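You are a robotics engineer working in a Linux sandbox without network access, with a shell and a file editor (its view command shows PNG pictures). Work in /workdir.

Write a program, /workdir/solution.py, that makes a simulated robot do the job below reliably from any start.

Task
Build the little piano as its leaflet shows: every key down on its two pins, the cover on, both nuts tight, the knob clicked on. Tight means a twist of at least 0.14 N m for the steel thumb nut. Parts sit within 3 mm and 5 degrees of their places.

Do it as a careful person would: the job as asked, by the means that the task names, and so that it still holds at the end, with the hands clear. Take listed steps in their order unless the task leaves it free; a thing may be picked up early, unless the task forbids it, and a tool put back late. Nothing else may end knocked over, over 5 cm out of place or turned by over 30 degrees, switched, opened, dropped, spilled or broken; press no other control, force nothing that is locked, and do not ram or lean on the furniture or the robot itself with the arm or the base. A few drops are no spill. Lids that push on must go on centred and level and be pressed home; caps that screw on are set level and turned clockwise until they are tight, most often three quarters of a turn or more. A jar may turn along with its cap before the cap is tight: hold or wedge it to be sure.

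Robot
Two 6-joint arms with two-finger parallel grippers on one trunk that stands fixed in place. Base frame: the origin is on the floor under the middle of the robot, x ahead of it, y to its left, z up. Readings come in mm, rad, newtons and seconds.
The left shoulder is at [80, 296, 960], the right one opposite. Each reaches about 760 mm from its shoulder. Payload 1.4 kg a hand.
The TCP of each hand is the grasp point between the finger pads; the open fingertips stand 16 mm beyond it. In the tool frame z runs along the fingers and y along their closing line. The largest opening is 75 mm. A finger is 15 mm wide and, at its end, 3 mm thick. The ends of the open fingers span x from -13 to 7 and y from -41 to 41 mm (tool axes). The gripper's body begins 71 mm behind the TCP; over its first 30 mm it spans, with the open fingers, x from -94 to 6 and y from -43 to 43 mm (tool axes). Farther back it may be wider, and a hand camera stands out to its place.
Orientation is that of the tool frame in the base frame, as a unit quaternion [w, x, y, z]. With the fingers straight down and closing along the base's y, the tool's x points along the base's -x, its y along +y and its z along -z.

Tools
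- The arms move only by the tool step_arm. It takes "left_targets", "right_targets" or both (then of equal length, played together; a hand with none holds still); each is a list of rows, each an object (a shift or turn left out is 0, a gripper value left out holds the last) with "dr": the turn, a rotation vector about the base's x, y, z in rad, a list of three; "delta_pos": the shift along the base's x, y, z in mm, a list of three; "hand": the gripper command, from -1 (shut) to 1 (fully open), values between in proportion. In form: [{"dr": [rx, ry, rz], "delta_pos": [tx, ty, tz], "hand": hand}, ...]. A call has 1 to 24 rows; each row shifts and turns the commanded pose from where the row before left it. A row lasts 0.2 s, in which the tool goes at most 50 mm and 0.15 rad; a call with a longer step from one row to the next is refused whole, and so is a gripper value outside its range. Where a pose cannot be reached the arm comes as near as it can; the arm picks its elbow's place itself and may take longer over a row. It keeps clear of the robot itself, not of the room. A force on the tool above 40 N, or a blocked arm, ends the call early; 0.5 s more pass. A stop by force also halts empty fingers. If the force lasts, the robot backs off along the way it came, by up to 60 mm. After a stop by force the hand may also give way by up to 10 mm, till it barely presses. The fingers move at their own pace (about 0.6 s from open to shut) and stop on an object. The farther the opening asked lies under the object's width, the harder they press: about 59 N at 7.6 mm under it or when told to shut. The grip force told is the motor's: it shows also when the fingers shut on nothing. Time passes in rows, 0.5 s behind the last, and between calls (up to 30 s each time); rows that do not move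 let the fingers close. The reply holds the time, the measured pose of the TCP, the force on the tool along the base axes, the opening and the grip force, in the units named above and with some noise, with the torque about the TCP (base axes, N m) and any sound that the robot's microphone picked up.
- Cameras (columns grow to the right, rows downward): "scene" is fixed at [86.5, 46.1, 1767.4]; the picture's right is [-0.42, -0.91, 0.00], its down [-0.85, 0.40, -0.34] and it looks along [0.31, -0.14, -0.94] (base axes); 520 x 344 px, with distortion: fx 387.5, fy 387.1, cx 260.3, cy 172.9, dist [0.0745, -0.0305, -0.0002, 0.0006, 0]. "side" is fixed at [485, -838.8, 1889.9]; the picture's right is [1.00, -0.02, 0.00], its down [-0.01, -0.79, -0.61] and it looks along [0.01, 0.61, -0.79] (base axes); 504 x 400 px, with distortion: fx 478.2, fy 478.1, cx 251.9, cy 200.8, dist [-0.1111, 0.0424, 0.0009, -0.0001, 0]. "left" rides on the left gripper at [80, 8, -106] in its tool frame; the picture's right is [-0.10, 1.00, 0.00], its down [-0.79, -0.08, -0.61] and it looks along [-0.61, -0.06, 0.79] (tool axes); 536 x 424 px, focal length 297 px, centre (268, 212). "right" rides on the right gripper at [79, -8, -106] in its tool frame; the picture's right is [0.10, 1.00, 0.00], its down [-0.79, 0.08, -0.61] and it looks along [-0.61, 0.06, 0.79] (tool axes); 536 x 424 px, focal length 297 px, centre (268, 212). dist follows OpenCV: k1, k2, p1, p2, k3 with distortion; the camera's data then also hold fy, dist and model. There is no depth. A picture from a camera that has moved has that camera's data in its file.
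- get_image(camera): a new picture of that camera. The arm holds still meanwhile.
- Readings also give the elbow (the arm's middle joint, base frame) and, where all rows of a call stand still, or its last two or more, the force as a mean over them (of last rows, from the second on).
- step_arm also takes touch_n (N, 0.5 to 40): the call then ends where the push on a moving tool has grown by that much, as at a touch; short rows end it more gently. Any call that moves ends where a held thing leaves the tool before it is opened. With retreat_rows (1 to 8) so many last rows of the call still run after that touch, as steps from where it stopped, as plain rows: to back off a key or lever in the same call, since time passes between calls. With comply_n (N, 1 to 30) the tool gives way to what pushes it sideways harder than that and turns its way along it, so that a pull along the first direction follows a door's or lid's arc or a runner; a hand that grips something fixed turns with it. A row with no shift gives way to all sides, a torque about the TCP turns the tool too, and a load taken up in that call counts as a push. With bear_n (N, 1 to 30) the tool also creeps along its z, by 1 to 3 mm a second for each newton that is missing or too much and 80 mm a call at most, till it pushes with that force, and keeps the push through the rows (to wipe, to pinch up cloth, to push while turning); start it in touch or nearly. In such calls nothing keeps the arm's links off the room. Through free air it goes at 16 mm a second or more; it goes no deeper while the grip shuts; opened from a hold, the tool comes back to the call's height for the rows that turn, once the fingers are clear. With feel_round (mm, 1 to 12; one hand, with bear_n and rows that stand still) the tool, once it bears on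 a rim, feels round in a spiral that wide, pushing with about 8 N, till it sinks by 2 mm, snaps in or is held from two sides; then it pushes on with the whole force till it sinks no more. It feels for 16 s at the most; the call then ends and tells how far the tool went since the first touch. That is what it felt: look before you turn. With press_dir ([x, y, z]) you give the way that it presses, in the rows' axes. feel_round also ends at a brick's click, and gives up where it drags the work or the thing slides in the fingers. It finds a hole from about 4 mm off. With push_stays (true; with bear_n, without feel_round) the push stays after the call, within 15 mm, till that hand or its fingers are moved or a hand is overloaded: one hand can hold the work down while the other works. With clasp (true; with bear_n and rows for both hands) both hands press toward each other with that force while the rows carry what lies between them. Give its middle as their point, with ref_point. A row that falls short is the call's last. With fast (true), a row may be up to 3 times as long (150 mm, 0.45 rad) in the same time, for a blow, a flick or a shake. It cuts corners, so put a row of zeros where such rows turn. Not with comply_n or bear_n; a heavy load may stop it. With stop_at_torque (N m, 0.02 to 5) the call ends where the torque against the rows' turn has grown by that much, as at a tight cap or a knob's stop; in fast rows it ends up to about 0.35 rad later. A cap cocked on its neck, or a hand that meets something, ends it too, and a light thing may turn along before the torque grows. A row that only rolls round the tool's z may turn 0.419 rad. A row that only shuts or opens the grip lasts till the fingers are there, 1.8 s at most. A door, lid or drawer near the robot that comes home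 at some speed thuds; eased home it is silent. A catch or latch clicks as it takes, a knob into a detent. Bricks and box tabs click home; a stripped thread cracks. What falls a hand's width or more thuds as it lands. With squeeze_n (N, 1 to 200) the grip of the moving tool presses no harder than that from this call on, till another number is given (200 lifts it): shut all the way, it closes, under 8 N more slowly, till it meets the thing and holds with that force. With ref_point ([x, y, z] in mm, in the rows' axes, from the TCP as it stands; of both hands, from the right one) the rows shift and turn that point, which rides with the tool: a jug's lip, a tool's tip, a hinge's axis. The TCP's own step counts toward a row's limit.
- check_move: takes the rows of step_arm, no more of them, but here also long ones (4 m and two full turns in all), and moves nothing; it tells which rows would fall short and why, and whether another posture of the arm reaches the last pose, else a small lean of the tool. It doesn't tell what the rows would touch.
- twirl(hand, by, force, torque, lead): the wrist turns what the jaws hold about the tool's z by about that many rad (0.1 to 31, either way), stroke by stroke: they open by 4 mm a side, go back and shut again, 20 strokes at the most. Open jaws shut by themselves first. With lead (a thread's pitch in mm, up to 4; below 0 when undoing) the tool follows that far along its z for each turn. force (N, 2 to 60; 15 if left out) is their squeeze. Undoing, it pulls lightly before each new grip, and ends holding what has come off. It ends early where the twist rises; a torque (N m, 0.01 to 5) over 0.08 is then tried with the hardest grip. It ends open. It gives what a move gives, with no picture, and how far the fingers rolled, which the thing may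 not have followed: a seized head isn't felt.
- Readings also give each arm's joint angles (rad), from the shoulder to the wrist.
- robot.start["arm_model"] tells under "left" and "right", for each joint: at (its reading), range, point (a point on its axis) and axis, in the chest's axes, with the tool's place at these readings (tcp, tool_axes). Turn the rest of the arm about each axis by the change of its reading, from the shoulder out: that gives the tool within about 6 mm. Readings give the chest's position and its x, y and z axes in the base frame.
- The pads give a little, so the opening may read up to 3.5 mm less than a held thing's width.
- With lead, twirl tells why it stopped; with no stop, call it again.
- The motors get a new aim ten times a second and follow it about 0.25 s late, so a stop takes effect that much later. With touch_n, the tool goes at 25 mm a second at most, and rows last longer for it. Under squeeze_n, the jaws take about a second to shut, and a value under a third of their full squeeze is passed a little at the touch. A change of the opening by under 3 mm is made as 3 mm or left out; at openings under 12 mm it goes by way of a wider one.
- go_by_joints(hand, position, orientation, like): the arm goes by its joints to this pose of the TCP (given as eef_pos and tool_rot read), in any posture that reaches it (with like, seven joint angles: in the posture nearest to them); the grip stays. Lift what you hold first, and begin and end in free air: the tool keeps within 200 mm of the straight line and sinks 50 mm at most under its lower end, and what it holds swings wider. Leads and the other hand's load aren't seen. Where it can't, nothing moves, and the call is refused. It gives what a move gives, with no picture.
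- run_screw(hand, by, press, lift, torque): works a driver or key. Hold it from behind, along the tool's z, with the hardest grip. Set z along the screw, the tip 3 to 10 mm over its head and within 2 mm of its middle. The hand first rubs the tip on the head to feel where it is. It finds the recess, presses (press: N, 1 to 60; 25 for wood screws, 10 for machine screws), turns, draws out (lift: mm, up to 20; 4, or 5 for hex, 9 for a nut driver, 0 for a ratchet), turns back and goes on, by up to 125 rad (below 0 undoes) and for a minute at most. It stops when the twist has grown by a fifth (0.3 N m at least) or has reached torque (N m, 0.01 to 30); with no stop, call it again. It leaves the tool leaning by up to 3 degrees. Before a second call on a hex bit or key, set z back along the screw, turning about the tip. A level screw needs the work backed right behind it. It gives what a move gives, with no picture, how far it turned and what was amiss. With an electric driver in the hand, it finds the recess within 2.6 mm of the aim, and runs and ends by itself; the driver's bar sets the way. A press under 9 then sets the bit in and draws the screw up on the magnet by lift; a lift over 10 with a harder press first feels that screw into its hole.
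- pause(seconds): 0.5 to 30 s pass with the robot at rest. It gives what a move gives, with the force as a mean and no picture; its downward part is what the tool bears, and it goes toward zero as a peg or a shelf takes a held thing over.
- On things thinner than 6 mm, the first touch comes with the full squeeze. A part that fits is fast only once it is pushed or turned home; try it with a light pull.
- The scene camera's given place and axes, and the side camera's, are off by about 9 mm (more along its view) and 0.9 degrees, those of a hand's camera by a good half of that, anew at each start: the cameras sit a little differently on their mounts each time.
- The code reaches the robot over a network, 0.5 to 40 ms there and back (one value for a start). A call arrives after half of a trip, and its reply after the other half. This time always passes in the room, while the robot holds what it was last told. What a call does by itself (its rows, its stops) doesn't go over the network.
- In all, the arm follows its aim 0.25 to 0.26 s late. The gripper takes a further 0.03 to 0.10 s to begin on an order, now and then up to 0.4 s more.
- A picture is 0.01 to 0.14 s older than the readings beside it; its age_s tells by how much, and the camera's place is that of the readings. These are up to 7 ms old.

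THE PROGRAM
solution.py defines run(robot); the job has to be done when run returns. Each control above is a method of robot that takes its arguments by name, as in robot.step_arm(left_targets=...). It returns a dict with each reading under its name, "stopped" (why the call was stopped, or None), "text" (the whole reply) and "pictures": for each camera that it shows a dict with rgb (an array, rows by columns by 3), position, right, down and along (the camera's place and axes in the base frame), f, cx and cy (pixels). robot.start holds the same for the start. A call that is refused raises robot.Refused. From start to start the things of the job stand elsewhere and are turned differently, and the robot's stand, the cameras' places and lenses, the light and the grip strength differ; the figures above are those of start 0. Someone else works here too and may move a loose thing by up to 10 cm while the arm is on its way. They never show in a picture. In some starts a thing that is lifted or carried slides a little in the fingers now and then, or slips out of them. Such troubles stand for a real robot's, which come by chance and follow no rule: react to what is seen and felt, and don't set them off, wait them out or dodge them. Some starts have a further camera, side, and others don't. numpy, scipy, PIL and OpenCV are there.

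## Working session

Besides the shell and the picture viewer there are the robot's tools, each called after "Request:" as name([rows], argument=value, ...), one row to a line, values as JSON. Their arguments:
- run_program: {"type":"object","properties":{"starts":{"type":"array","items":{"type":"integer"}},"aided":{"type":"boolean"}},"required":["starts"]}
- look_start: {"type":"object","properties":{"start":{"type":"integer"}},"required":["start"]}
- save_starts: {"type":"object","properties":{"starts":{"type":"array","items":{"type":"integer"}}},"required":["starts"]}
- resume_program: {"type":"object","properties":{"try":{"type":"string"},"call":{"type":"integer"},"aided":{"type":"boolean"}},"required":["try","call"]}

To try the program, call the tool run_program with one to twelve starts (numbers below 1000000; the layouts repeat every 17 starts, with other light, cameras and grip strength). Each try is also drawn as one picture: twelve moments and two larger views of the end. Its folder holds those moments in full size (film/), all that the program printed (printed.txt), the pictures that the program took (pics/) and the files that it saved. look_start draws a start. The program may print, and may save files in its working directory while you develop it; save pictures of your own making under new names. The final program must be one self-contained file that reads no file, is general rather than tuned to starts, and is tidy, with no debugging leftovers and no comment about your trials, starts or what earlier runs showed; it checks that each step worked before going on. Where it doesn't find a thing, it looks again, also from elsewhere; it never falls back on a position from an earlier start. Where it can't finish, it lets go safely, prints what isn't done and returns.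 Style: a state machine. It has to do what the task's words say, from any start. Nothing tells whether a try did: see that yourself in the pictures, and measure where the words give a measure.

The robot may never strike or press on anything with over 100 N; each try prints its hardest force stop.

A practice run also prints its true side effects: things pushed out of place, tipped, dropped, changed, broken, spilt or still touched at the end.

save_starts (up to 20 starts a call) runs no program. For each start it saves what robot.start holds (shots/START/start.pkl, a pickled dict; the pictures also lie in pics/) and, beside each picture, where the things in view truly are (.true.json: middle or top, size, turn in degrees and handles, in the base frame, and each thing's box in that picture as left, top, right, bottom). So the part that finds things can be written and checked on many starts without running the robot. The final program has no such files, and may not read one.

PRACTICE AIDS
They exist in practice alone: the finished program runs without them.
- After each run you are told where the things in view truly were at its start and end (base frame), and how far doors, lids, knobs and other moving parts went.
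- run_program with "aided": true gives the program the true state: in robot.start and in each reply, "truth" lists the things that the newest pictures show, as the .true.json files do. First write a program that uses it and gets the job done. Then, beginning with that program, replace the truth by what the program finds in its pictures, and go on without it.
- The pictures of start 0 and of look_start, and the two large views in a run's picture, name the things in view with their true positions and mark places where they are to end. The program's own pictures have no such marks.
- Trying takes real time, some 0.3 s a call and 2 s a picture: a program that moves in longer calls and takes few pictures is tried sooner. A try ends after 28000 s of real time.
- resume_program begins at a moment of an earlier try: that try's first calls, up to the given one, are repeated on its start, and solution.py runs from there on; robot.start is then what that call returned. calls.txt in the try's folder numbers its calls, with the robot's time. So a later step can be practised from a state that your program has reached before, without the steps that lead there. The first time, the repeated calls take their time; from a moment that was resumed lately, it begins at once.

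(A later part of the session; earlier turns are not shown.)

View /workdir/v/a.png

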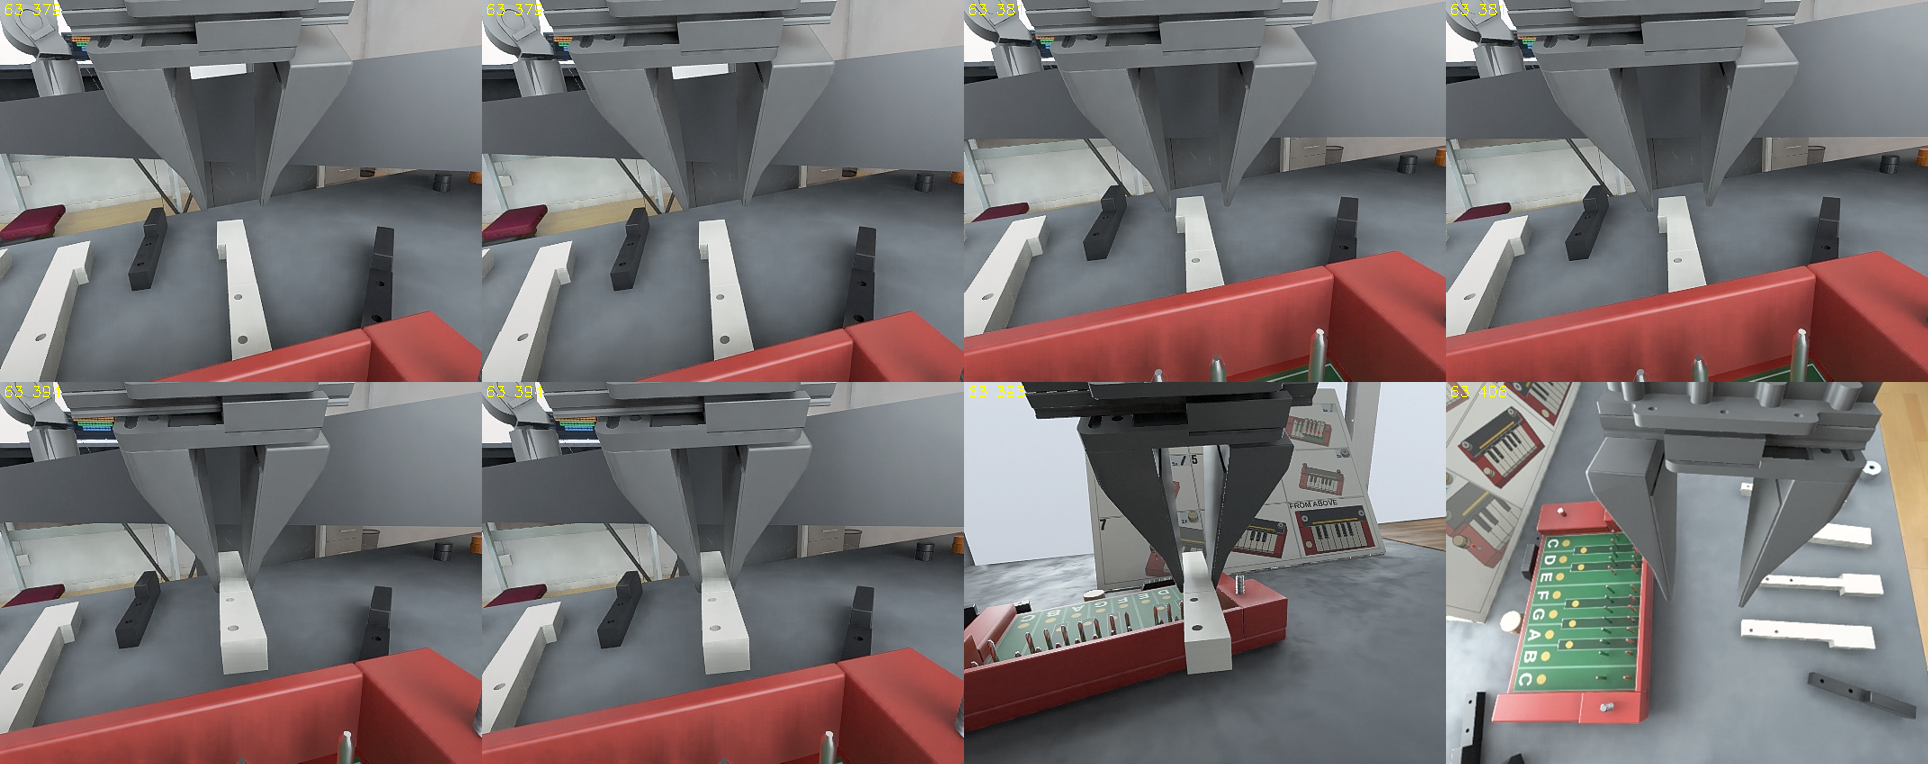

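```bash
cd /workdir && wc -l src/* && cat src/e_arm.py
```

```text
   175 src/a_geom.py
   264 src/b_shapes.py
   342 src/c_vision.py
   220 src/d_belief.py
   203 src/e_arm.py
   398 src/f_world.py
   357 src/g_plan.py
   276 src/h_skills.py
   268 src/i_machine.py
  2503 total


# --------------------------------------------------------------------------
# An arm: true poses in, rows for step_arm out
# --------------------------------------------------------------------------
OPEN, SHUT = 75.0, 4.0
ROW_SHIFT, ROW_TURN = 45.0, 0.14
FULL_SQUEEZE = 200


class Trouble(Exception):
    """A step did not work."""


class Lost(Trouble):
    def __init__(self, thing):
        super().__init__(f"the {thing.shape.name} is not where it was")
        self.thing = thing


class Dropped(Trouble):
    def __init__(self, thing):
        super().__init__(f"the {thing.shape.name} slipped out of the fingers")
        self.thing = thing


def tool_spheres(width):
    """Centres and radii that fill the fingers, the gripper's body and the camera."""
    spheres = []
    for z, count in ((14, 3), (9, 4), (3, 5), (-5, 5), (-15, 5), (-32, 4), (-55, 3)):
        thickness = np.interp(-z, -FINGER[4:7, 2], FINGER[4:7, 1])
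        for x in np.linspace(6, max(-7 - 0.9 * max(12 - z, 0), -80), count):
            spheres += [(x, side * (width / 2 + y), z, 0) for side in (1, -1) for y in (0, thickness)]
    spheres += [(x, y, -86, 16) for x in (-80, -44, -8) for y in (-40, 0, 40)]
    return np.array(spheres + [(-44, 0, -130, 38), (80, 0, -108, 22), (40, 0, -112, 12)], float)


class Arm:
    def __init__(self, robot, belief, side):
        self.robot, self.side = robot, side
        self.model = ArmModel(belief, robot.start, side)
        self.kinematics = self.model.kinematics
        self.lens = Lens(robot.start["pictures"][side])
        self.stance = Stance(self.kinematics.inverse(read_pose(robot.start, side)), np.zeros(6))
        self.sounds = ""
        self.read(robot.start)
        self.aim, self.free_lead = self.stance.q, -1.0
        self.held, self.held_width, self.seat_yaw = None, 0.0, 0.0

    @property
    def tool(self):
        return self.model.tool(self.stance)

    @property
    def camera(self):
        return self.tool @ self.model.mount()

    def read(self, reply):
        q = self.kinematics.inverse(read_pose(reply, self.side))
        self.stance = Stance(q, np.clip(self.stance.play + (q - self.stance.q) / (0.15 * DEG), -1, 1))
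        self.width = reply[self.side + "_width"]
        self.force = np.array(reply.get(self.side + "_mean force", reply[self.side + "_wrist_force"]))
        self.torque = np.array(reply[self.side + "_wrist_torque"])
        self.sounds += str(reply.get("heard") or "")
        self.reply = reply

    def take(self, thing, grip):
        self.held, self.held_width, self.seat_yaw, self.sounds = thing, self.width, 0.0, ""
        thing.holder, thing.grip, thing.carrier = self, grip, None

    def load(self):
        return carry(self.held.grip, self.held.shape.rim()) if self.held else ()

    def spheres(self, q, width, load=()):
        """The hand, points of its load and the wrist as spheres where a stack of readings puts them."""
        local = np.vstack([tool_spheres(width), np.c_[np.reshape(load, (-1, 3)), np.zeros(len(load))]])
        frames = self.kinematics.frames(q)
        hand = carry(frames[6], local[:, :3])
        wrist = [frames[3][:, :3, 3], frames[5][:, :3, 3], (frames[4] @ (45, 0, 0, 1))[:, :3]]
        return np.concatenate([hand, np.stack(wrist, 1)], 1), np.r_[local[:, 3], 50, 45, 42]

    def rows_through(self, angles):
        """Rows from the aim through the given joint angles, none of them too long."""
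        rows, last = [], self.aim
        for q in angles:
            for count in itertools.count(1):
                poses = self.kinematics.forward(np.linspace(last, q, count + 1))
                steps = [(b[:3, 3] - a[:3, 3], rot_log(b[:3, :3] @ a[:3, :3].T)) for a, b in zip(poses, poses[1:])]
                if all(np.linalg.norm(s) < ROW_SHIFT and np.linalg.norm(r) < ROW_TURN for s, r in steps):
                    break
            rows += [{"delta_pos": s.tolist(), "dr": r.tolist()} for s, r in steps]
            last = q
        return rows

    def play(self, angles, width=None, rest=0, **options):
        """Runs through joint angles, then rests for some rows; False if it was cut short."""
        rows = self.rows_through(angles) + [{"delta_pos": [0, 0, 0]} for _ in range(rest)]
        if width is not None:
            rows[0]["hand"] = float(np.clip(2 * width / OPEN - 1, -1, 1))
        height, fall = self.tool[2, 3], -sum(row["delta_pos"][2] for row in rows)
        for first in range(0, len(rows), 24):
            self.read(self.robot.step_arm(**{self.side + "_targets": rows[first:first + 24]}, **options))
            cut_short = self.reply["stopped"] or "short" in self.reply["text"] or "reach" in self.reply["text"]
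            if cut_short:
                self.read(self.robot.pause(seconds=0.5))
                self.aim = self.stance.q
            if self.held and self.width < self.held_width - 4:
                self.aim = self.stance.q
                raise Dropped(self.held)
            if cut_short:
                return False
        self.aim = angles[-1] if len(angles) else self.aim
        if fall > 1 and height - self.tool[2, 3] > min(0.7 * fall, 8):
            self.free_lead = min(self.lead[2], -1.0)
        return True

    def set_width(self, width, **options):
        return self.play([], width, rest=2, **options)

    def line_to(self, goal, step, start=None):
        """Joint angles along the straight line to a true pose, about step mm apart."""
        start = self.tool if start is None else start
        shift, spin = goal[:3, 3] - start[:3, 3], rot_log(goal[:3, :3] @ start[:3, :3].T)
        count = max(1, math.ceil((np.linalg.norm(shift) + 150 * np.linalg.norm(spin)) / step))
        shares = np.arange(1, count + 1) / count
        poses = pose(start[:3, 3] + shares[:, None] * shift, [rot_exp(s * spin) @ start[:3, :3] for s in shares])
        side = self.stance.play
        for _ in range(2):
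            angles, _ = self.model.angles_for(poses, side)
            side = np.clip(self.stance.play + (angles - self.stance.q) / (0.3 * DEG), -1, 1)
        return list(angles)

    def move(self, goal, step=15.0, **options):
        return self.play(self.line_to(goal, step), **options)

    def rise(self, height, step=5.0):
        """Goes straight up, and on by what the soft joints left out."""
        goal = shifted(self.tool, height * UP)
        for extra in (6, 0, 0):
            if not self.glide(shifted(goal, extra * UP), step, rest=2) or (goal - self.tool)[2, 3] < 6:
                break

    def glide(self, goal, step=2.0, **options):
        """Moves to a true pose, the aim keeping its lead over the arm."""
        lead = self.aim - self.stance.q
        return self.play([q + lead for q in self.line_to(goal, step)], **{"rest": 1, **options})

    def sway(self, shifts, spins=None, about=None, **options):
        """Leads the aim through shifts and turns (about a point), each counted from where it is now."""
        aim = self.kinematics.forward(self.aim)
        spins = np.zeros_like(shifts) if spins is None else spins
        turns = np.array([rot_exp(spin) for spin in spins])
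        lever = NOWHERE if about is None else self.tool[:3, 3] - about
        aims = pose(aim[:3, 3] + shifts + turns @ lever - lever, turns @ aim[:3, :3])
        return self.play(list(self.kinematics.inverse(aims)), **{"rest": 1, **options})

    def nudge(self, shift, spin=NOWHERE, about=None, **options):
        return self.sway(np.array([shift], float), [spin], about, **options)

    def orbit(self, radius):
        """Stirs the aim round in a spiral, out to the radius and back."""
        angles = np.arange(1, 23) * 0.85
        radii = radius * np.minimum(np.linspace(0.45, 1.1, 22), np.linspace(7, 0, 22))
        return self.sway(radii[:, None] * turn(2, angles)[:, :, 0])

    def rock(self, about, angle):
        """Turns the aim to and fro about an upright axis."""
        angles = angle * np.sin(np.linspace(0, 2 * math.pi, 13)[1:])
        return self.sway(np.zeros((12, 3)), angles[:, None] * UP, about)

    def give(self, force):
        """How far under the tool the aim must lie for the soft joints to press with a force."""
        reach = np.linalg.norm((self.tool[:3, 3] - self.kinematics.base)[:2])
        return force * max(reach, 380) ** 2 / 88000

    @property
    def lead(self):
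        """How far the aim lies beyond the tool."""
        aim, tool = self.kinematics.forward(np.array([self.aim, self.stance.q]))
        return (aim - tool)[:3, 3]

    @property
    def pressing(self):
        """How much farther the aim lies under the tool than it does when the tool sinks freely."""
        return self.free_lead - self.lead[2]

    def descend(self, goal, engaged=0.0):
        """Sinks to a true pose in small steps, steering down to `engaged` mm over it; False if held up."""
        for count in range(45):
            error = (goal - self.tool)[:3, 3]
            free = -error[2] - engaged
            if error[2] > -0.7 or self.pressing > 6:
                break
            fall = np.clip((free if free > 0 else -error[2]) / 4, 1.3, 4)
            if 0 < free < 4 and np.linalg.norm(error[:2]) > 0.6 and count < 25:
                fall = 0.4
            gain = 0.5 if free > -0.5 else 0.0
            self.nudge(np.r_[gain * error[:2], -fall], 0.4 * gain * rot_log(goal[:3, :3] @ self.tool[:3, :3].T))
        return (self.tool - goal)[2, 3] < 1.5

    def relax(self):
        """Takes the aim back to where the tool is, so that it presses on nothing."""
        self.play([self.stance.q], rest=1)
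```

```bash
cd /workdir && cat src/h_skills.py
```

```text
# --------------------------------------------------------------------------
# What the hands do with a part
# --------------------------------------------------------------------------
AIMED_TWIST, LEAST_TWIST = 0.24, 0.18
RUNNING_SQUEEZE = 30
NUT_GRIP_HEIGHT = 21.0
NUT_OPENING = 38.0
SNAP_FORCE = 32.0


class Hands:
    def __init__(self, bench):
        self.bench = bench

    # ---- taking and laying down ------------------------------------------
    def reach_for(self, thing, hold, opening, leeway=7):
        """Brings the fingers over a thing, checking by eye that it lies as planned."""
        bench, arm, planned = self.bench, hold.arm, thing.pose
        bench.travel(arm, bench.over(planned @ hold.pose, 40), opening)
        seen = thing in bench.look(arm, wanted=thing)[1]
        if seen or not thing.misses:
            if np.abs(carry(thing.pose, thing.shape.outline()) - carry(planned, thing.shape.outline())).max() > leeway:
                raise Trouble(f"the {thing.shape.name} does not lie as planned")
            arm.move(shifted(thing.pose @ hold.pose, 20 * UP), 5, rest=2)
            seen = thing in bench.look(arm, wanted=thing)[1] or seen
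        if not seen:
            raise Lost(thing)

    def shut_on(self, thing, hold, at):
        """Lowers the fingers beside a thing at a pose and grips it; returns its pose in the tool frame."""
        arm, width = hold.arm, GRIPS[thing.shape]["width"][hold.number]
        if not arm.descend(at @ hold.pose):
            raise Trouble(f"the fingers did not get down beside the {thing.shape.name}")
        opening = arm.width
        arm.set_width(0, squeeze_n=FULL_SQUEEZE)
        if not width - 4 < arm.width < width + 2:
            found = arm.width
            arm.set_width(opening)
            raise Trouble(f"the grip on the {thing.shape.name} is {found:.0f} mm wide")
        miss = inv(hold.pose) @ inv(at) @ arm.tool
        miss[1, 3] = 0
        return inv(squared(thing.shape, hold) @ miss)

    def grasp(self, thing, hold):
        self.reach_for(thing, hold, min(GRIPS[thing.shape]["width"][hold.number] + PLAY_TO_PICK, OPEN))
        try:
            return self.shut_on(thing, hold, thing.pose)
        except Trouble:
            thing.doubt(4, 4 * DEG)
            raise

    def pick(self, thing, hold):
        hold.arm.take(thing, self.grasp(thing, hold))
        hold.arm.rise(22, 6)
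        self.look(hold.arm, first=True)

    def look(self, arm, first=False):
        """Looks at the bench and at the held part: first for how it lies in the fingers, then for whether it slid."""
        thing, view = arm.held, self.bench.photograph(arm)
        guess, to_part = inv(arm.model.mount()) @ thing.grip, adjoint(inv(thing.grip) @ pose((0, 0, 9)))
        if thing.shape.turns:
            near, far = spread_of((1.2, 0.4, 0.8), (0.01, 0.02, 0.01)), spread_of((5, 0.6, 5), (0.015, 0.2, 0.015))
        else:
            near, far = spread_of((1.2, 0.4, 0.6), 0.003), spread_of((2, 0.6, 4), 0.003)
        fit, slid = (view.fit(thing.shape, guess, to_part @ spread @ to_part.T) for spread in (near / (1 if first else 30), far))
        if slid and trust(slid) > max(trust(fit) + 0.25 if fit else 0, 0.72):
            thing.grip = arm.model.mount() @ slid.pose
        elif first and fit and trust(fit) > 0.45:
            thing.grip = arm.model.mount() @ fit.pose
        return self.bench.look(arm, view)[1]

    @staticmethod
    def let_go(arm, play=PLAY_TO_SEAT):
        """Opens a little and draws the fingers straight up."""
        arm.held = None
        arm.set_width(min(arm.width + play, OPEN))
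        arm.rise(28)

    def lay(self, arm, spot):
        thing = arm.held
        self.bench.fly(arm, shifted(spot @ inv(thing.grip), 25 * UP))
        self.look(arm)
        arm.descend(shifted(spot @ inv(thing.grip), -0.5 * UP))
        thing.lay(thing.pose, 2, 2 * DEG)
        self.let_go(arm, PLAY_TO_PICK)
        self.bench.look(arm)

    # ---- seating ---------------------------------------------------------
    def over_seat(self, arm, step, height, offset=(0, 0)):
        """The tool pose that holds the part at a height over its seat."""
        place = pose((*offset, height), turn(2, arm.seat_yaw))
        return self.bench.case.pose @ step.seat @ place @ inv(arm.held.grip)

    def passing_lean(self, step):
        """The turn on its pins that lets a key pass the white keys beside it."""
        leans = [key.lean for key in self.bench.marks if abs(key.seat[0, 3] - step.seat[0, 3]) < PITCH + 1]
        if not leans:
            return 0.0
        if step.shape is BLACK:
            return np.clip(np.mean(leans), -KEY_PLAY, KEY_PLAY)
        return np.clip((leans[0] + 0.3 * DEG) / (2 if step.shape is KEY_TOP else 1), 0, KEY_PLAY)

    def bring(self, arm, step, offset):
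        """Brings the held part close over its seat and looks at both; the cover first peeks past it."""
        bench = self.bench
        for height, aside in ((30, 56), (14, 40), (12, 0)) if step.shape is COVER else ((30, 0), (14, 0)):
            goals = np.array([self.over_seat(arm, step, step.catch + h, np.add(offset, (0, share * aside)))
                              for share in (-1, -0.65, 0.7, 0) for h in (height, 12)])
            room, wide, _ = bench.clearance(arm, goals, arm.width, (), arm.load())
            if room.max() < 0:
                raise Trouble(f"the seat of the {step.shape.name} is out of reach in this grip")
            goal = goals[np.argmax((room > 0) * (1 + (wide > 3)))]
            if np.linalg.norm((goal - arm.tool)[:2, 3]) > 65 or (goal[:3, :3] * arm.tool[:3, :3]).sum() < 2.95:
                bench.fly(arm, goal)
            else:
                arm.move(goal, 5, rest=2)
            if bench.case not in self.look(arm) and bench.case.misses:
                raise Lost(bench.case)
            if step.shape in KEYS:
                arm.seat_yaw = self.passing_lean(step)

    def off_seat(self, thing, step):
        """How far the bores of a part lie beside their places, and how high over them."""
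        bores = step.shape.bores
        error = carry(thing.pose, bores) - carry(self.bench.case.pose @ step.seat, bores)
        return np.linalg.norm(error[:, :2], axis=1).max(), error[:, 2].max()

    def thread(self, arm, step):
        """Lowers the held part over its pins, studs or shaft till they guide it."""
        guided = step.catch - min(4.0, (step.catch - step.drop) / 2)
        down = min(step.drop + 2, guided)
        for attempt, offset in enumerate(((0, 0), (0, 0), (0.8, 0), (-0.8, 0), (0, 0.8))):
            self.bring(arm, step, offset)
            arm.descend(self.over_seat(arm, step, step.drop, offset), step.catch - step.drop)
            for radius in (3.0, 5.0, None):
                self.look(arm)
                beside, height = self.off_seat(arm.held, step)
                if beside > 4.5 or height < down or radius is None:
                    break
                if height > guided:
                    arm.orbit(radius)
                else:
                    arm.rock(arm.held.pose[:3, 3], 2.5 * DEG if step.shape is not COVER else 0.7 * DEG)
                arm.descend(self.over_seat(arm, step, step.drop, offset), step.catch + 5)
            if beside < 3.5 and height < (down if attempt < 2 else guided):
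                if step.shape in WHITES and arm.seat_yaw > 0.5 * DEG:
                    arm.nudge(NOWHERE, -1.3 * arm.seat_yaw * UP, arm.held.pose[:3, 3])
                return
            arm.relax()
            arm.rise(step.catch + 20 - height, 4)
            self.bench.unsettle()
        raise Trouble(f"the {step.shape.name} does not go into its seat")

    def press_down(self, thing, hold):
        """Presses the shut fingertips on a part on the case; returns how high it lies over its seat."""
        arm = hold.arm
        spot = carry(thing.pose, (*carry(hold.pose, (0, 0, 9))[:2], thing.shape.height))
        goal = fingertips_at(spot, (thing.pose @ hold.pose)[:3, :3])
        arm.set_width(0)
        for radius in (3.0, 4.5, None):
            arm.move(shifted(goal, 15 * UP), 4, rest=1)
            arm.glide(shifted(goal, min(arm.pressing, 0) * UP - arm.give(3.5) * UP), 2.5, rest=2)
            height = (arm.tool - goal)[2, 3]
            if height < 2 or radius is None:
                break
            arm.orbit(radius)
        arm.move(shifted(goal, 38 * UP), 6, rest=2)
        return height

    def measure(self, arm, view, thing):
        """How far the bores of a part on the case are seen from their places; None if it is not seen."""
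        guess = inv(arm.camera) @ thing.pose
        tilt = 0.03 if thing.shape.turns else 0.003
        fit = view.fit(thing.shape, guess, spread_of((0.6, 0.6, 4), (tilt, tilt, tilt / 3)),
                       self.bench.hiding(arm.camera, [thing]))
        if not fit or trust(fit) < 0.5:
            return None
        return np.linalg.norm(carry(fit.pose, thing.shape.bores) - carry(guess, thing.shape.bores), axis=1).max()

    def snap_on(self, arm):
        """Pushes the held knob down, harder and harder, till it is heard to snap."""
        while not any(sound in arm.sounds for sound in ("snap", "click")):
            if arm.force[2] > SNAP_FORCE or -arm.lead[2] > arm.give(SNAP_FORCE + 4):
                break
            if not arm.nudge(-arm.give(2.5) * UP, rest=2):
                break
        arm.play(list(np.linspace(arm.aim, arm.stance.q, 5)[1:]), rest=1)
        return any(sound in arm.sounds for sound in ("snap", "click"))

    # ---- screwing --------------------------------------------------------
    def sweep(self, arm, nut):
        """Upright tool poses round a nut, clockwise as far as there is room, and which of them is the present one."""
        centre = carry(nut.pose, NUT_GRIP_HEIGHT * UP)
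        heading = math.atan2(*(centre - arm.kinematics.base)[1::-1])
        tools = pose(centre, tool_turn(heading + np.arange(120, -121, -7.5) * DEG))
        room, wide, _ = self.bench.clearance(arm, tools, NUT_OPENING)
        now = np.argmax(tools[:, :3, 0] @ arm.tool[:3, 0])
        shut_off = np.r_[-1, np.nonzero((room < 0.07) | (wide < 4))[0], len(tools)]
        first, last = shut_off[shut_off < now].max() + 1, shut_off[shut_off > now].min()
        return tools[first:last], now - first

    def wrench(self, arm, nut, angle, idle):
        """Turns the gripped nut on by small steps, at most by an angle; returns the twist that it took."""
        arm.set_width(0, squeeze_n=FULL_SQUEEZE)
        readings, twists = [0.0, 0.0], []
        for _ in range(int(angle / (1.5 * DEG))):
            arm.nudge(NOWHERE, -1.5 * DEG * UP, nut.middle)
            readings.append(arm.torque[2] - idle)
            twists.append(np.mean(readings[-3:]))
            if twists[-1] > AIMED_TWIST or len(twists) > 10 and twists[-1] < twists[-9] + 0.02:
                break
        return max(twists)

    def screw(self, arm, nut):
        """Turns a nut that the fingers hold on its stud clockwise, stroke by stroke, till it is tight."""
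        turned, idle, snug, stop = 0.0, [0.04], False, 0.12
        for _ in range(70):
            tools, now = self.sweep(arm, nut)
            arm.set_width(0, squeeze_n=RUNNING_SQUEEZE)
            if not 17 < arm.width < 23:
                raise Trouble(f"the grip on the nut is {arm.width:.0f} mm wide")
            start, twist = arm.stance.q[5], 0.0
            if not snug:
                tools[:, 2, 3] = arm.tool[2, 3] - arm.give(2.5)
                free = arm.play(list(arm.model.angles_for(tools[now + 1:])[0]), rest=1, stop_at_torque=stop)
                snug = not free or arm.torque[2] > np.median(idle) + 0.07
                idle += [arm.torque[2]] if free else []
            left = (len(tools) - 1 - now) * 7.5 * DEG - (start - arm.stance.q[5])
            if snug and left > 40 * DEG:
                twist, snug, stop = self.wrench(arm, nut, left, np.median(idle)), False, stop + 0.02
            turned += start - arm.stance.q[5]
            arm.relax()
            arm.set_width(NUT_OPENING, squeeze_n=FULL_SQUEEZE)
            if twist > LEAST_TWIST or turned > 24 * math.pi:
                return twist > LEAST_TWIST
            self.bench.look(arm)
            tools, now = self.sweep(arm, nut)
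            arm.play(list(arm.model.angles_for(tools[:now + 1][::-1])[0]), rest=1)
        return False

    # ---- sliding ---------------------------------------------------------
    def slide_case(self, hold, goal):
        """Takes the case by a wall and slides it over the table."""
        arm, case = hold.arm, self.bench.case
        grip = self.grasp(case, hold)
        for _ in range(14):
            at = arm.tool @ grip
            shift, spin = (goal @ inv(grip) - arm.tool)[:3, 3] * (1, 1, 0), wrap(yaw_of(goal) - yaw_of(at))
            far = np.linalg.norm(shift) + 100 * abs(spin)
            if far < 8 or np.linalg.norm(arm.lead) > 45:
                break
            share = min(1, 25 / far)
            if not arm.glide(pose(arm.tool[:3, 3] + share * shift, turn(2, share * spin) @ arm.tool[:3, :3]), 4):
                break
        arm.relax()
        case.lay(arm.tool @ grip, 4, 3 * DEG)
        self.let_go(arm, PLAY_TO_PICK)
        self.bench.check_case()

    def push(self, thing, hold, shift):
        """Hooks the shut fingertips behind a part, or sets them on it, and leads them along a level shift."""
        arm = hold.arm
        self.reach_for(thing, hold, 0.0, 20)
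        goal = shifted(thing.pose @ hold.pose, shift)
        arm.descend(thing.pose @ hold.pose)
        for _ in range(4 + int(np.linalg.norm(shift) / 12)):
            rest = (goal - arm.tool)[:3, 3]
            far = np.linalg.norm(rest[:2])
            if far < 2.5:
                break
            lift = max(rest[2], min(arm.pressing - arm.give(2.0), 3))
            arm.glide(shifted(arm.tool, np.r_[rest[:2] * min(1, 15 / far), lift]), 3)
        arm.relax()
        arm.rise(40, 6)
```

```bash
cd /workdir && cat src/f_world.py
```

```text
# --------------------------------------------------------------------------
# The bench: what is known of it, looking at it, and moving over it
# --------------------------------------------------------------------------
STOCK = {KEY_C: 2, KEY_D: 3, KEY_E: 2, KEY_TOP: 1, BLACK: 5, COVER: 1, NUT: 2, KNOB: 1}
CARRY_HEIGHT, TRAVEL_HEIGHT = TABLE + 58, TABLE + 100
PARK_HEADINGS = (0.45, 1.05, -0.1)
# The room round the robot's beam and shoulders that the arms keep out of.
TRUNK = Shape("trunk", [(-120, -432, 788, 166, 432, 852), (-120, -432, 775, 155, 432, 852),
                        (-120, 234, 850, 110, 366, 1000), (-120, -366, 850, 110, -234, 1000)])


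def box_distance(points, boxes):
    excess = np.maximum(boxes[:, 0] - points[..., None, :], points[..., None, :] - boxes[:, 1])
    return (np.linalg.norm(np.maximum(excess, 0), axis=-1) + np.minimum(excess.max(-1), 0)).min(-1)


def gaps_to(solids, centres, radii):
    """For each row of spheres, the least gap (up to 40 mm) to any of the solids."""
    gaps = np.full(len(centres), 40.0)
    for shape, at in solids:
        low, high = shape.boxes[:, 0].min(0), shape.boxes[:, 1].max(0)
        local = carry(inv(at), centres)
        rows, columns = np.nonzero((np.abs(local - (low + high) / 2) - (high - low) / 2).max(-1) < radii + 40)
        np.minimum.at(gaps, rows, box_distance(local[rows, columns], shape.boxes) - radii[columns])
    return gaps


class Bench:
    def __init__(self, robot):
        self.robot, self.belief = robot, Belief()
        self.arms = [Arm(robot, self.belief, side) for side in ("left", "right")]
        self.case, self.leaflet, self.parts, self.hints, self.marks = None, None, [], [], []
        self.fixed_cameras = [name for name in ("scene", "side") if name in robot.start["pictures"]]
        self.scene, self.scene_error, self.as_pictured, self.searches = None, np.eye(4), None, 0
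        self.shots, self.rng = [], np.random.default_rng(0)

    @property
    def things(self):
        return [self.case] + self.parts

    def solids(self, without=()):
        return [(t.shape, t.pose) for t in self.things if t and t not in without]

    def fixtures(self):
        return [] if self.leaflet is None else [(LEAFLET, self.scene_error @ self.leaflet)]

    def clearance(self, arm, tools, width, solids=(), load=()):
        """For true tool poses: joint room, the gap to the fixtures and the gap to the solids."""
        q, room = arm.model.angles_for(tools)
        wide, near = np.full(len(tools), -1.0), np.full(len(tools), -1.0)
        within = room > 0
        as_read, radii = arm.spheres(q[within], width, load)
        centres = carry(tools[within] @ inv(arm.kinematics.forward(q[within])), as_read)
        heights = centres[..., 2] - radii - TABLE
        over_table = np.where((radii > 0) | (heights < 0.5), heights, 40).min(1)
        wide[within] = np.min([over_table, gaps_to([(TRUNK, np.eye(4))], as_read, radii),
                               gaps_to(self.fixtures() + [(TRUNK, pose((-10, 0, 0)))], centres, radii)], 0)
        near[within] = gaps_to(solids, centres, radii)
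        return room, wide, near

    # ---- moving ----------------------------------------------------------
    def park(self, arm, outward=PARK_HEADINGS[0]):
        heading = outward if arm.side == "left" else -outward
        spot = arm.kinematics.base + turn(2, heading) @ (250, 0, 40)
        if np.linalg.norm(arm.tool[:3, 3] - spot) > 30:
            self.fly(arm, pose(spot, tool_turn(heading, 12 * DEG)))

    def travel(self, arm, goal, width=None):
        for other in self.arms:
            if other is not arm:
                self.park(other)
        self.fly(arm, goal, width)

    @staticmethod
    def over(tool, height):
        """The pose at a height over a tool pose; close to the beam it stands off from that."""
        return shifted(tool, height * UP + (min(height * np.interp(tool[0, 3], (175, 205), (0.6, 0)), 30), 0, 0))

    def lifted(self, arm, tool, height):
        """Joint angles over a pose, as near to the height as the arm reaches."""
        heights = np.linspace(0, max(height - tool[2, 3], 0), 6)
        q, room = arm.model.angles_for(np.array([self.over(tool, h) for h in heights]))
        return q[:max(1, np.argmin(np.r_[np.minimum.accumulate(room[1:]) > 0.02, False]) + 1)]

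    def ways(self, arm, goal):
        """Ways to a goal as joint angles up, across and down, the plainest first; a load goes low if it can."""
        close = np.linalg.norm(pose_twist(inv(arm.tool) @ goal) * [1, 1, 1, 150, 150, 150]) < 25
        low = [(CARRY_HEIGHT, CARRY_HEIGHT), (CARRY_HEIGHT, TRAVEL_HEIGHT)] if arm.held else []
        for heights in [(0, 0)] if close else low + [(TRAVEL_HEIGHT, TRAVEL_HEIGHT)]:
            up, down = self.lifted(arm, arm.tool, heights[0]), self.lifted(arm, goal, heights[1])
            yield up, self.route(arm, [up[-1], down[-1]]), down
        drawn_in = [self.drawn_in(arm, q) for q in (up[-1], down[-1])]
        for via in (drawn_in[:1], drawn_in[1:], drawn_in):
            yield up, self.route(arm, [up[-1]] + via + [down[-1]]), down

    def fly(self, arm, goal, width=None):
        """Goes up, over to the goal by the clearest of a few routes, and down to it."""
        best = -np.inf, None
        for k, way in enumerate(self.ways(arm, goal)):
            tools = arm.model.tool(Stance(way[1], 0.0))
            room, wide, near = self.clearance(arm, tools, arm.width, self.solids([arm.held]), arm.load())
            merit = min(wide.min(), near.min() + (4 if arm.held else 10), 20) - 1.5 * k
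            if merit > best[0]:
                best = merit, way
            if merit >= 20 - 1.5 * k:
                break
        up, across, down = best[1]
        if not arm.play(list(up[2::2]) + list(across) + list(down[::-1][1:]), width, rest=2):
            raise Trouble(f"the {arm.side} arm was stopped on its way")
        if arm.model.tool(Stance(down[-1], 0.0))[2, 3] > goal[2, 3] + 12:
            arm.aim = arm.aim + 0.6 * (arm.stance.q - arm.aim)

    @staticmethod
    def drawn_in(arm, q):
        home = arm.kinematics.inverse(pose(arm.kinematics.base + (340, 0, -20), tool_turn(0)))
        return np.r_[np.clip(q[0], -1.0, 1.0), home[1:5], q[5]]

    @staticmethod
    def route(arm, stops):
        """Eased joint angles through the stops that never sag under the lower end."""
        path = [stops[0]]
        for a, b in zip(stops, stops[1:]):
            ends = arm.kinematics.forward(np.array([a, b]))
            count = math.ceil(max(np.linalg.norm(ends[0, :3, 3] - ends[1, :3, 3]) / 26, np.abs(b - a).max() / 0.09, 1))
            shares = np.linspace(0, 1, count + 1)[1:, None]
            q = a + shares ** 2 * (3 - 2 * shares) * (b - a)
            poses = arm.kinematics.forward(q)
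            poses[:, 2, 3] = np.maximum(poses[:, 2, 3], ends[:, 2, 3].min())
            raised = arm.kinematics.inverse(poses)
            path += list(np.where(arm.kinematics.room(raised)[:, None] > 0, raised, q))

    # ---- looking ---------------------------------------------------------
    def photograph(self, arm, fingers=True):
        view = View(self.robot.get_image(camera=arm.side)["pictures"][arm.side])
        view.mask_gripper(arm.model.mount(), arm.width, 2 if fingers else 8, fingers)
        arm.model.begin_picture(arm.stance)
        if self.shots is not None:
            self.shots.append((arm.model, arm.stance, []))
        return view

    def hiding(self, camera, without=()):
        return [(shape, inv(camera) @ at) for shape, at in self.solids(without) + self.fixtures()]

    def note(self, arm, thing, fit):
        self.belief.absorb(*sighting_equation(arm.model, arm.stance, thing, fit))
        if self.shots is not None:
            self.shots[-1][2].append((thing, fit))

    def sight(self, arm, view, thing, least_share, shift=0.7, angle=0.7 * DEG):
        """Fits a thing near where it is believed to be; None if it is hardly in view."""
        expected, rows = sighting_rows(arm.model, arm.stance, thing)
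        others = self.hiding(arm.camera, [thing])
        if np.linalg.norm(carry(expected, thing.shape.middle)) > (650 if thing is self.case else 420):
            return None
        samples, share = view.visible(thing.shape, expected, others)
        if len(samples) < 16 or share < least_share:
            return None
        spread = 1.5 * rows @ self.belief.cov @ rows.T + flat_spread(thing.shape, shift, angle)
        return view.fit(thing.shape, expected, spread, others)

    def look(self, arm, view=None, wanted=None):
        """Takes a picture and updates all that lies in it; returns it and who was confirmed."""
        view, seen, eye = view or self.photograph(arm), [], arm.camera[:3, 3]
        lying = sorted((t for t in self.parts if t.loose), key=lambda t: np.linalg.norm(t.middle - eye))
        for thing in [self.case] + self.marks + lying:
            placed = thing.carrier or thing
            share, enough = (0, 0.55) if thing is self.case else (0.2, 0.48) if thing is wanted else (0.45 * thing.loose, 0.62)
            fit = self.sight(arm, view, thing, share)
            if fit and trust(fit) < max(enough, 0.55) + 0.06 and fit.seen > 0.12 and not thing.carrier:
                wider = self.sight(arm, view, thing, share, 4, 4 * DEG)
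                fit = wider if wider and trust(wider) > trust(fit) + 0.1 else fit
            if fit and trust(fit) > enough:
                if thing.shape in WHITES and thing.loose and not thing.askew and thing.sightings < 3 and fit.seen > 0.8:
                    fit = self.identify(arm, view, thing, fit)
                surprise = self.belief.surprise(*sighting_equation(arm.model, arm.stance, thing, fit))
                if surprise > 30 and placed not in seen:
                    gap = pose_twist(inv(thing.pose) @ arm.camera @ fit.pose)
                    placed.doubt(np.linalg.norm(gap[:2]), abs(gap[5]))
                self.note(arm, thing, fit)
                placed.sightings, placed.misses = placed.sightings + 1, 0
                seen += {thing, placed}
            elif fit and (fit.seen > 0.7 or thing is self.case and trust(fit) < 0.3):
                thing.misses += 1
        return view, seen

    def unsettle(self):
        """Forgets where within their play the seated parts stand."""
        for mark in self.marks:
            mark.sit(self.case, mark.seat)

    def identify(self, arm, view, key, fit):
        """Tries the other kinds of white key, also end for end, and keeps what fits best."""
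        half_turn = pose(2 * key.shape.middle, turn(2, math.pi))
        others, best = self.hiding(arm.camera, [key]), (merit(fit) + 0.03, key.shape, fit)
        for shape, at in itertools.product(WHITES, (fit.pose, fit.pose @ half_turn)):
            rival = view.fit(shape, at, flat_spread(shape, 1, 0.5 * DEG) + spread_of(0.3, 0.002), others)
            if rival and merit(rival) > best[0]:
                best = merit(rival), shape, rival
        if best[2] is not fit:
            key.shape, key.sightings = best[1], 0
            key.lay(arm.camera @ best[2].pose, 10, 10 * DEG)
        return best[2]

    def discover(self, arm, view, fallen_at=None):
        """Adds the unknown parts that lie in the picture, flat or else askew near where one fell."""
        self.parts = [t for t in self.parts if not t.loose or t.misses < 2]
        motion = arm.model.camera_motion(arm.stance)
        spread = motion @ self.belief.cov @ motion.T
        for shapes, tries in ((WHITES, 28), ((BLACK,), 10), ((COVER,), 4), ((NUT,), 6), ((KNOB,), 4)):
            if set(shapes) & set(self.missing()):
                for shape, fit in view.candidates(shapes, arm.camera, spread, self.hiding(arm.camera), tries):
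                    self.admit(arm, shape, fit)
        known, others = [t.shape for t in self.parts], self.hiding(arm.camera)
        for shape in STOCK if fallen_at is not None else ():
            if known.count(shape) < STOCK[shape]:
                for _, fit in view.without(others).candidates([shape], arm.camera, spread, others, 24, fallen_at):
                    if self.may_rest(shape, arm.camera @ fit.pose) and self.admit(arm, shape, fit, True):
                        break

    def may_rest(self, shape, at):
        """Whether a part that is not flat on the table could lie at a pose, on other things."""
        feet = carry(at, shape.outline())[:, 2] - TABLE
        under = [carry(at, (*point[:2], 4)) for _, point in shape.tints]
        clash = any(covers(s, place, p, 0) for s, place in self.solids() for p in under)
        borne = outline_gaps(shape, at[None], self.solids())[0] < 3
        clear = outline_gaps(shape, at[None], self.fixtures())[0] > 0
        return borne and clear and not clash and -5 < feet.min() < 45 and feet.max() > 5 and tilt_of(at) < 0.55

    def admit(self, arm, shape, fit, askew=False):
        """Takes a good fit in a free place for a part, and a fair one for a hint."""
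        at = arm.camera @ fit.pose
        points = carry(at, [shape.core] + [(x, y, shape.height / 2) for _, (x, y, _) in shape.tints])
        taken = any(covers(s, place, p, 0) for s, place in self.solids() + self.fixtures() for p in points)
        if taken or fit.seen < 0.3 or trust(fit) < 0.6 or not self.on_patch(points[0], 40):
            return False
        near = np.linalg.norm(points[0] - arm.camera[:3, 3]) < 400
        if trust(fit) > 0.68 and fit.seen > 0.8 and fit.holes > (0.45 if askew else 0.25) and near:
            self.parts.append(Thing(self.belief, shape, at))
            if askew:
                self.parts[-1].topple(at)
            self.note(arm, self.parts[-1], fit)
            return True
        if trust(fit) > 0.66 or shape is COVER:
            self.hints.append((shape, at))
        return False

    def missing(self):
        known = [t.shape for t in self.parts if t.sightings or not t.loose]
        return [shape for shape, count in STOCK.items() if known.count(shape) < count]

    def find_case(self):
        """Finds the case with a fixed camera, the arms standing aside in one way after another."""
        for _ in PARK_HEADINGS:
            for arm in self.arms:
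                self.park(arm, PARK_HEADINGS[self.searches % len(PARK_HEADINGS)])
            self.searches += 1
            if any(self.spot_case(name) for name in self.fixed_cameras):
                return
        raise Trouble("the case and its leaflet are not in sight")

    def spot_case(self, name):
        """Looks for the case, and the first time also for the leaflet, in a picture of a fixed camera."""
        picture = self.robot.get_image(camera=name)["pictures"][name]
        view, camera = View(picture), camera_pose(picture)
        seated = [t for t in self.parts if t.carrier]
        case = view.locate(CASE, camera, table_spots((450, 0), 550, 6), [(t.shape, t.seat) for t in seated])
        if case is not None and self.leaflet is None:
            self.leaflet = view.locate(LEAFLET, camera, table_spots(case[:2, 3], 420, 8), (), case[:3, 3])
            self.scene = view.tint("wood"), Lens(picture), camera
        if case is None or self.leaflet is None:
            return False
        self.case, self.as_pictured = Thing(self.belief, CASE, self.scene_error @ case, (15, 15, 0.03)), case
        for thing in seated:
            thing.carrier = self.case
        return True

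    def before_leaflet(self, points):
        """How far points lie to the right of the leaflet's middle, and how far before its foot."""
        local = carry(inv(self.scene_error @ self.leaflet), points)
        return local[..., 0], -local[..., 1]

    def on_patch(self, points, margin=0.0):
        """Which points lie on this kit's patch of the table."""
        aside, before = self.before_leaflet(points)
        return np.maximum(np.abs(aside) - 520, np.abs(before - 220) - 320).clip(140 - points[..., 0]) < margin

    def on_table(self, points):
        """Which points the fixed camera does not show as the wood of the floor or of other furniture."""
        wood, lens, camera = self.scene
        local = carry(inv(self.scene_error @ camera), points)
        return ~(wood[lens.pixels(lens.project(local))] & lens.shows(local))

    def viewpoints(self, arm, around, heights, count=4000):
        """Clear, reachable poses at random around a point."""
        spots = np.c_[around[:2] + self.rng.uniform(-300, 300, (count, 2)), TABLE + self.rng.uniform(*heights, count)]
        heading = np.arctan2(*(spots - arm.kinematics.base)[:, 1::-1].T)
        yaw, pitch, roll = self.rng.uniform((-1.7, -0.6, -0.4), (1.7, 0.7, 0.4), (count, 3)).T
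        tools = pose(spots, tool_turn(heading + yaw, pitch, roll))
        aside, before = self.before_leaflet(spots)
        clear = (before > np.where(np.abs(aside) < 480, 30, 160)) & (np.abs(heading) < 1.35)
        tools = tools[(arm.model.angles_for(tools)[1] > 0.15) & clear][:700]
        return tools[self.clearance(arm, tools, OPEN)[1] > 39]

    @staticmethod
    def in_view(arm, tools, points, width):
        """For each tool pose, how finely (px per mm) the camera shows each point; 0 if not."""
        lens, cameras = copy.copy(arm.lens), tools @ arm.model.mount()
        lens.mask_gripper(arm.model.mount(), width, 12)
        local = (points - cameras[:, None, :3, 3]) @ cameras[:, :3, :3]
        distance = np.linalg.norm(local, axis=-1)
        steepness = (cameras[:, None, 2, 3] - points[:, 2]) / distance
        return lens.shows(local) * steepness * lens.focal / distance

    def views_of_case(self, arm, heights, width, finest=1.5):
        """Poses from which the arm's camera shows the case, and how well."""
        marks = carry(self.case.pose, [(x, y, 15) for x in np.linspace(-122, 108, 5) for y in (-6, 35, 80, 128)])
        tools = self.viewpoints(arm, self.case.middle, heights)
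        return tools, np.minimum(self.in_view(arm, tools, marks, width), finest).mean(1)

    def check_case(self):
        """Looks at the case from the best pose of either arm."""
        options = [(detail / (2 if arm.held else 1), arm, tool) for arm in self.arms
                   for tool, detail in zip(*self.views_of_case(arm, (110, 200), arm.width))]
        _, arm, tool = max(options, key=lambda option: option[0])
        self.travel(arm, tool)
        if self.case not in self.look(arm)[1]:
            raise Lost(self.case)

    def calibrate(self, arm):
        """Learns the arm's true build from views of the case and of its own fingers."""
        model, belief, good = arm.model, self.belief, 0
        for _ in range(14):
            width = OPEN if good < 4 else SHUT
            heights, finest = ((140, 220), 0.9) if good < 2 else ((100, 200), 1.5)
            tools, detail = self.views_of_case(arm, heights, width, finest)
            if len(tools) == 0 or detail.max() < 0.15:
                break
            order = np.argsort(-detail)[:8 if good < 2 else 70]
            self.travel(arm, max(tools[order[detail[order] > 0.5 * detail.max()]], key=lambda t: self.news(arm, t)), width)
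            view = self.photograph(arm, fingers=False)
            to_tool = adjoint(model.mount())
            spread = belief.cov[np.ix_(model.mounting, model.mounting)] + spread_of(1, 0.005)
            fit = view.fit(finger_shape(arm.width), inv(model.mount()), to_tool @ spread @ to_tool.T)
            if width == OPEN and fit and fit.support > 0.6:
                self.note(arm, None, fit)
            view.mask_gripper(model.mount(), arm.width)
            good += self.case in self.look(arm, view)[1]
            replay(belief, self.shots)
            if good == 7:
                break
            if self.case.misses >= 2:
                self.find_case()
        return good >= 4

    def news(self, arm, tool):
        """How uncertain the camera's place is at a pose, and so how much a picture there tells."""
        _, rows = sighting_rows(arm.model, Stance(arm.model.angles_for(tool)[0], np.zeros(6)), self.case)
        return np.linalg.slogdet(rows @ self.belief.cov @ rows.T + spread_of(0.3, 0.003))[1]

    def survey(self, lost_at=None, views=30):
        """Looks over the table, first around the case or where a part was lost, till no part is missing."""
        self.parts = [t for t in self.parts if t.sightings or not t.askew]
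        centre, reach = (self.case.middle, 330) if lost_at is None else (lost_at, 120)
        cells = table_spots(self.case.middle[:2], 700, 35)
        cells = np.c_[cells, np.full(len(cells), TABLE)]
        cells = cells[self.on_patch(cells)]
        if lost_at is None:
            cells = cells[[not covers(CASE, self.case.pose, cell + UP, 0) for cell in cells]]
        weight = np.exp(-(np.linalg.norm(cells - centre, axis=1) / reach) ** 2) + 0.02
        weight *= np.where(self.on_table(cells), 1, 0.05)
        patches = cells[:, None] + [(0, 0, 0), (25, 25, 0), (25, -25, 0), (-25, 25, 0), (-25, -25, 0)]
        arm, hinted = None, [np.zeros(3)]
        for _ in range(views):
            missing = self.missing()
            if not missing:
                break
            hints = [(t.shape, t.pose) for t in self.parts if t.loose and not t.sightings] + self.hints
            for shape, at in hints:
                points = carry(at, np.vstack([shape.middle, shape.outline(12)]))
                if np.linalg.norm(hinted - points[0], axis=1).min() > 25:
                    hinted.append(points[0])
                    patches, weight = np.concatenate([patches, points[None]]), np.r_[weight, 12 if shape in missing else 2]
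            self.hints, options = [], []
            for one in self.arms:
                around = patches[self.rng.choice(len(weight), p=weight ** 2 / (weight ** 2).sum()), 0]
                tools = self.viewpoints(one, around, (80, 210))
                detail = self.in_view(one, tools, patches.reshape(-1, 3), SHUT).reshape(len(tools), len(patches), 5)
                gains = np.clip(2.5 * (detail.mean(2) - 0.5), 0, 1) * (detail > 0).all(2)
                options += [(gain @ weight * (1.3 if one is arm else 1), one, tool, gain) for tool, gain in zip(tools, gains)]
            if options:
                _, arm, tool, gain = max(options, key=lambda option: option[0])
                self.travel(arm, tool, SHUT)
                self.discover(arm, self.look(arm)[0], lost_at)
                weight *= 1 - 0.85 * gain
        return not self.missing()
```

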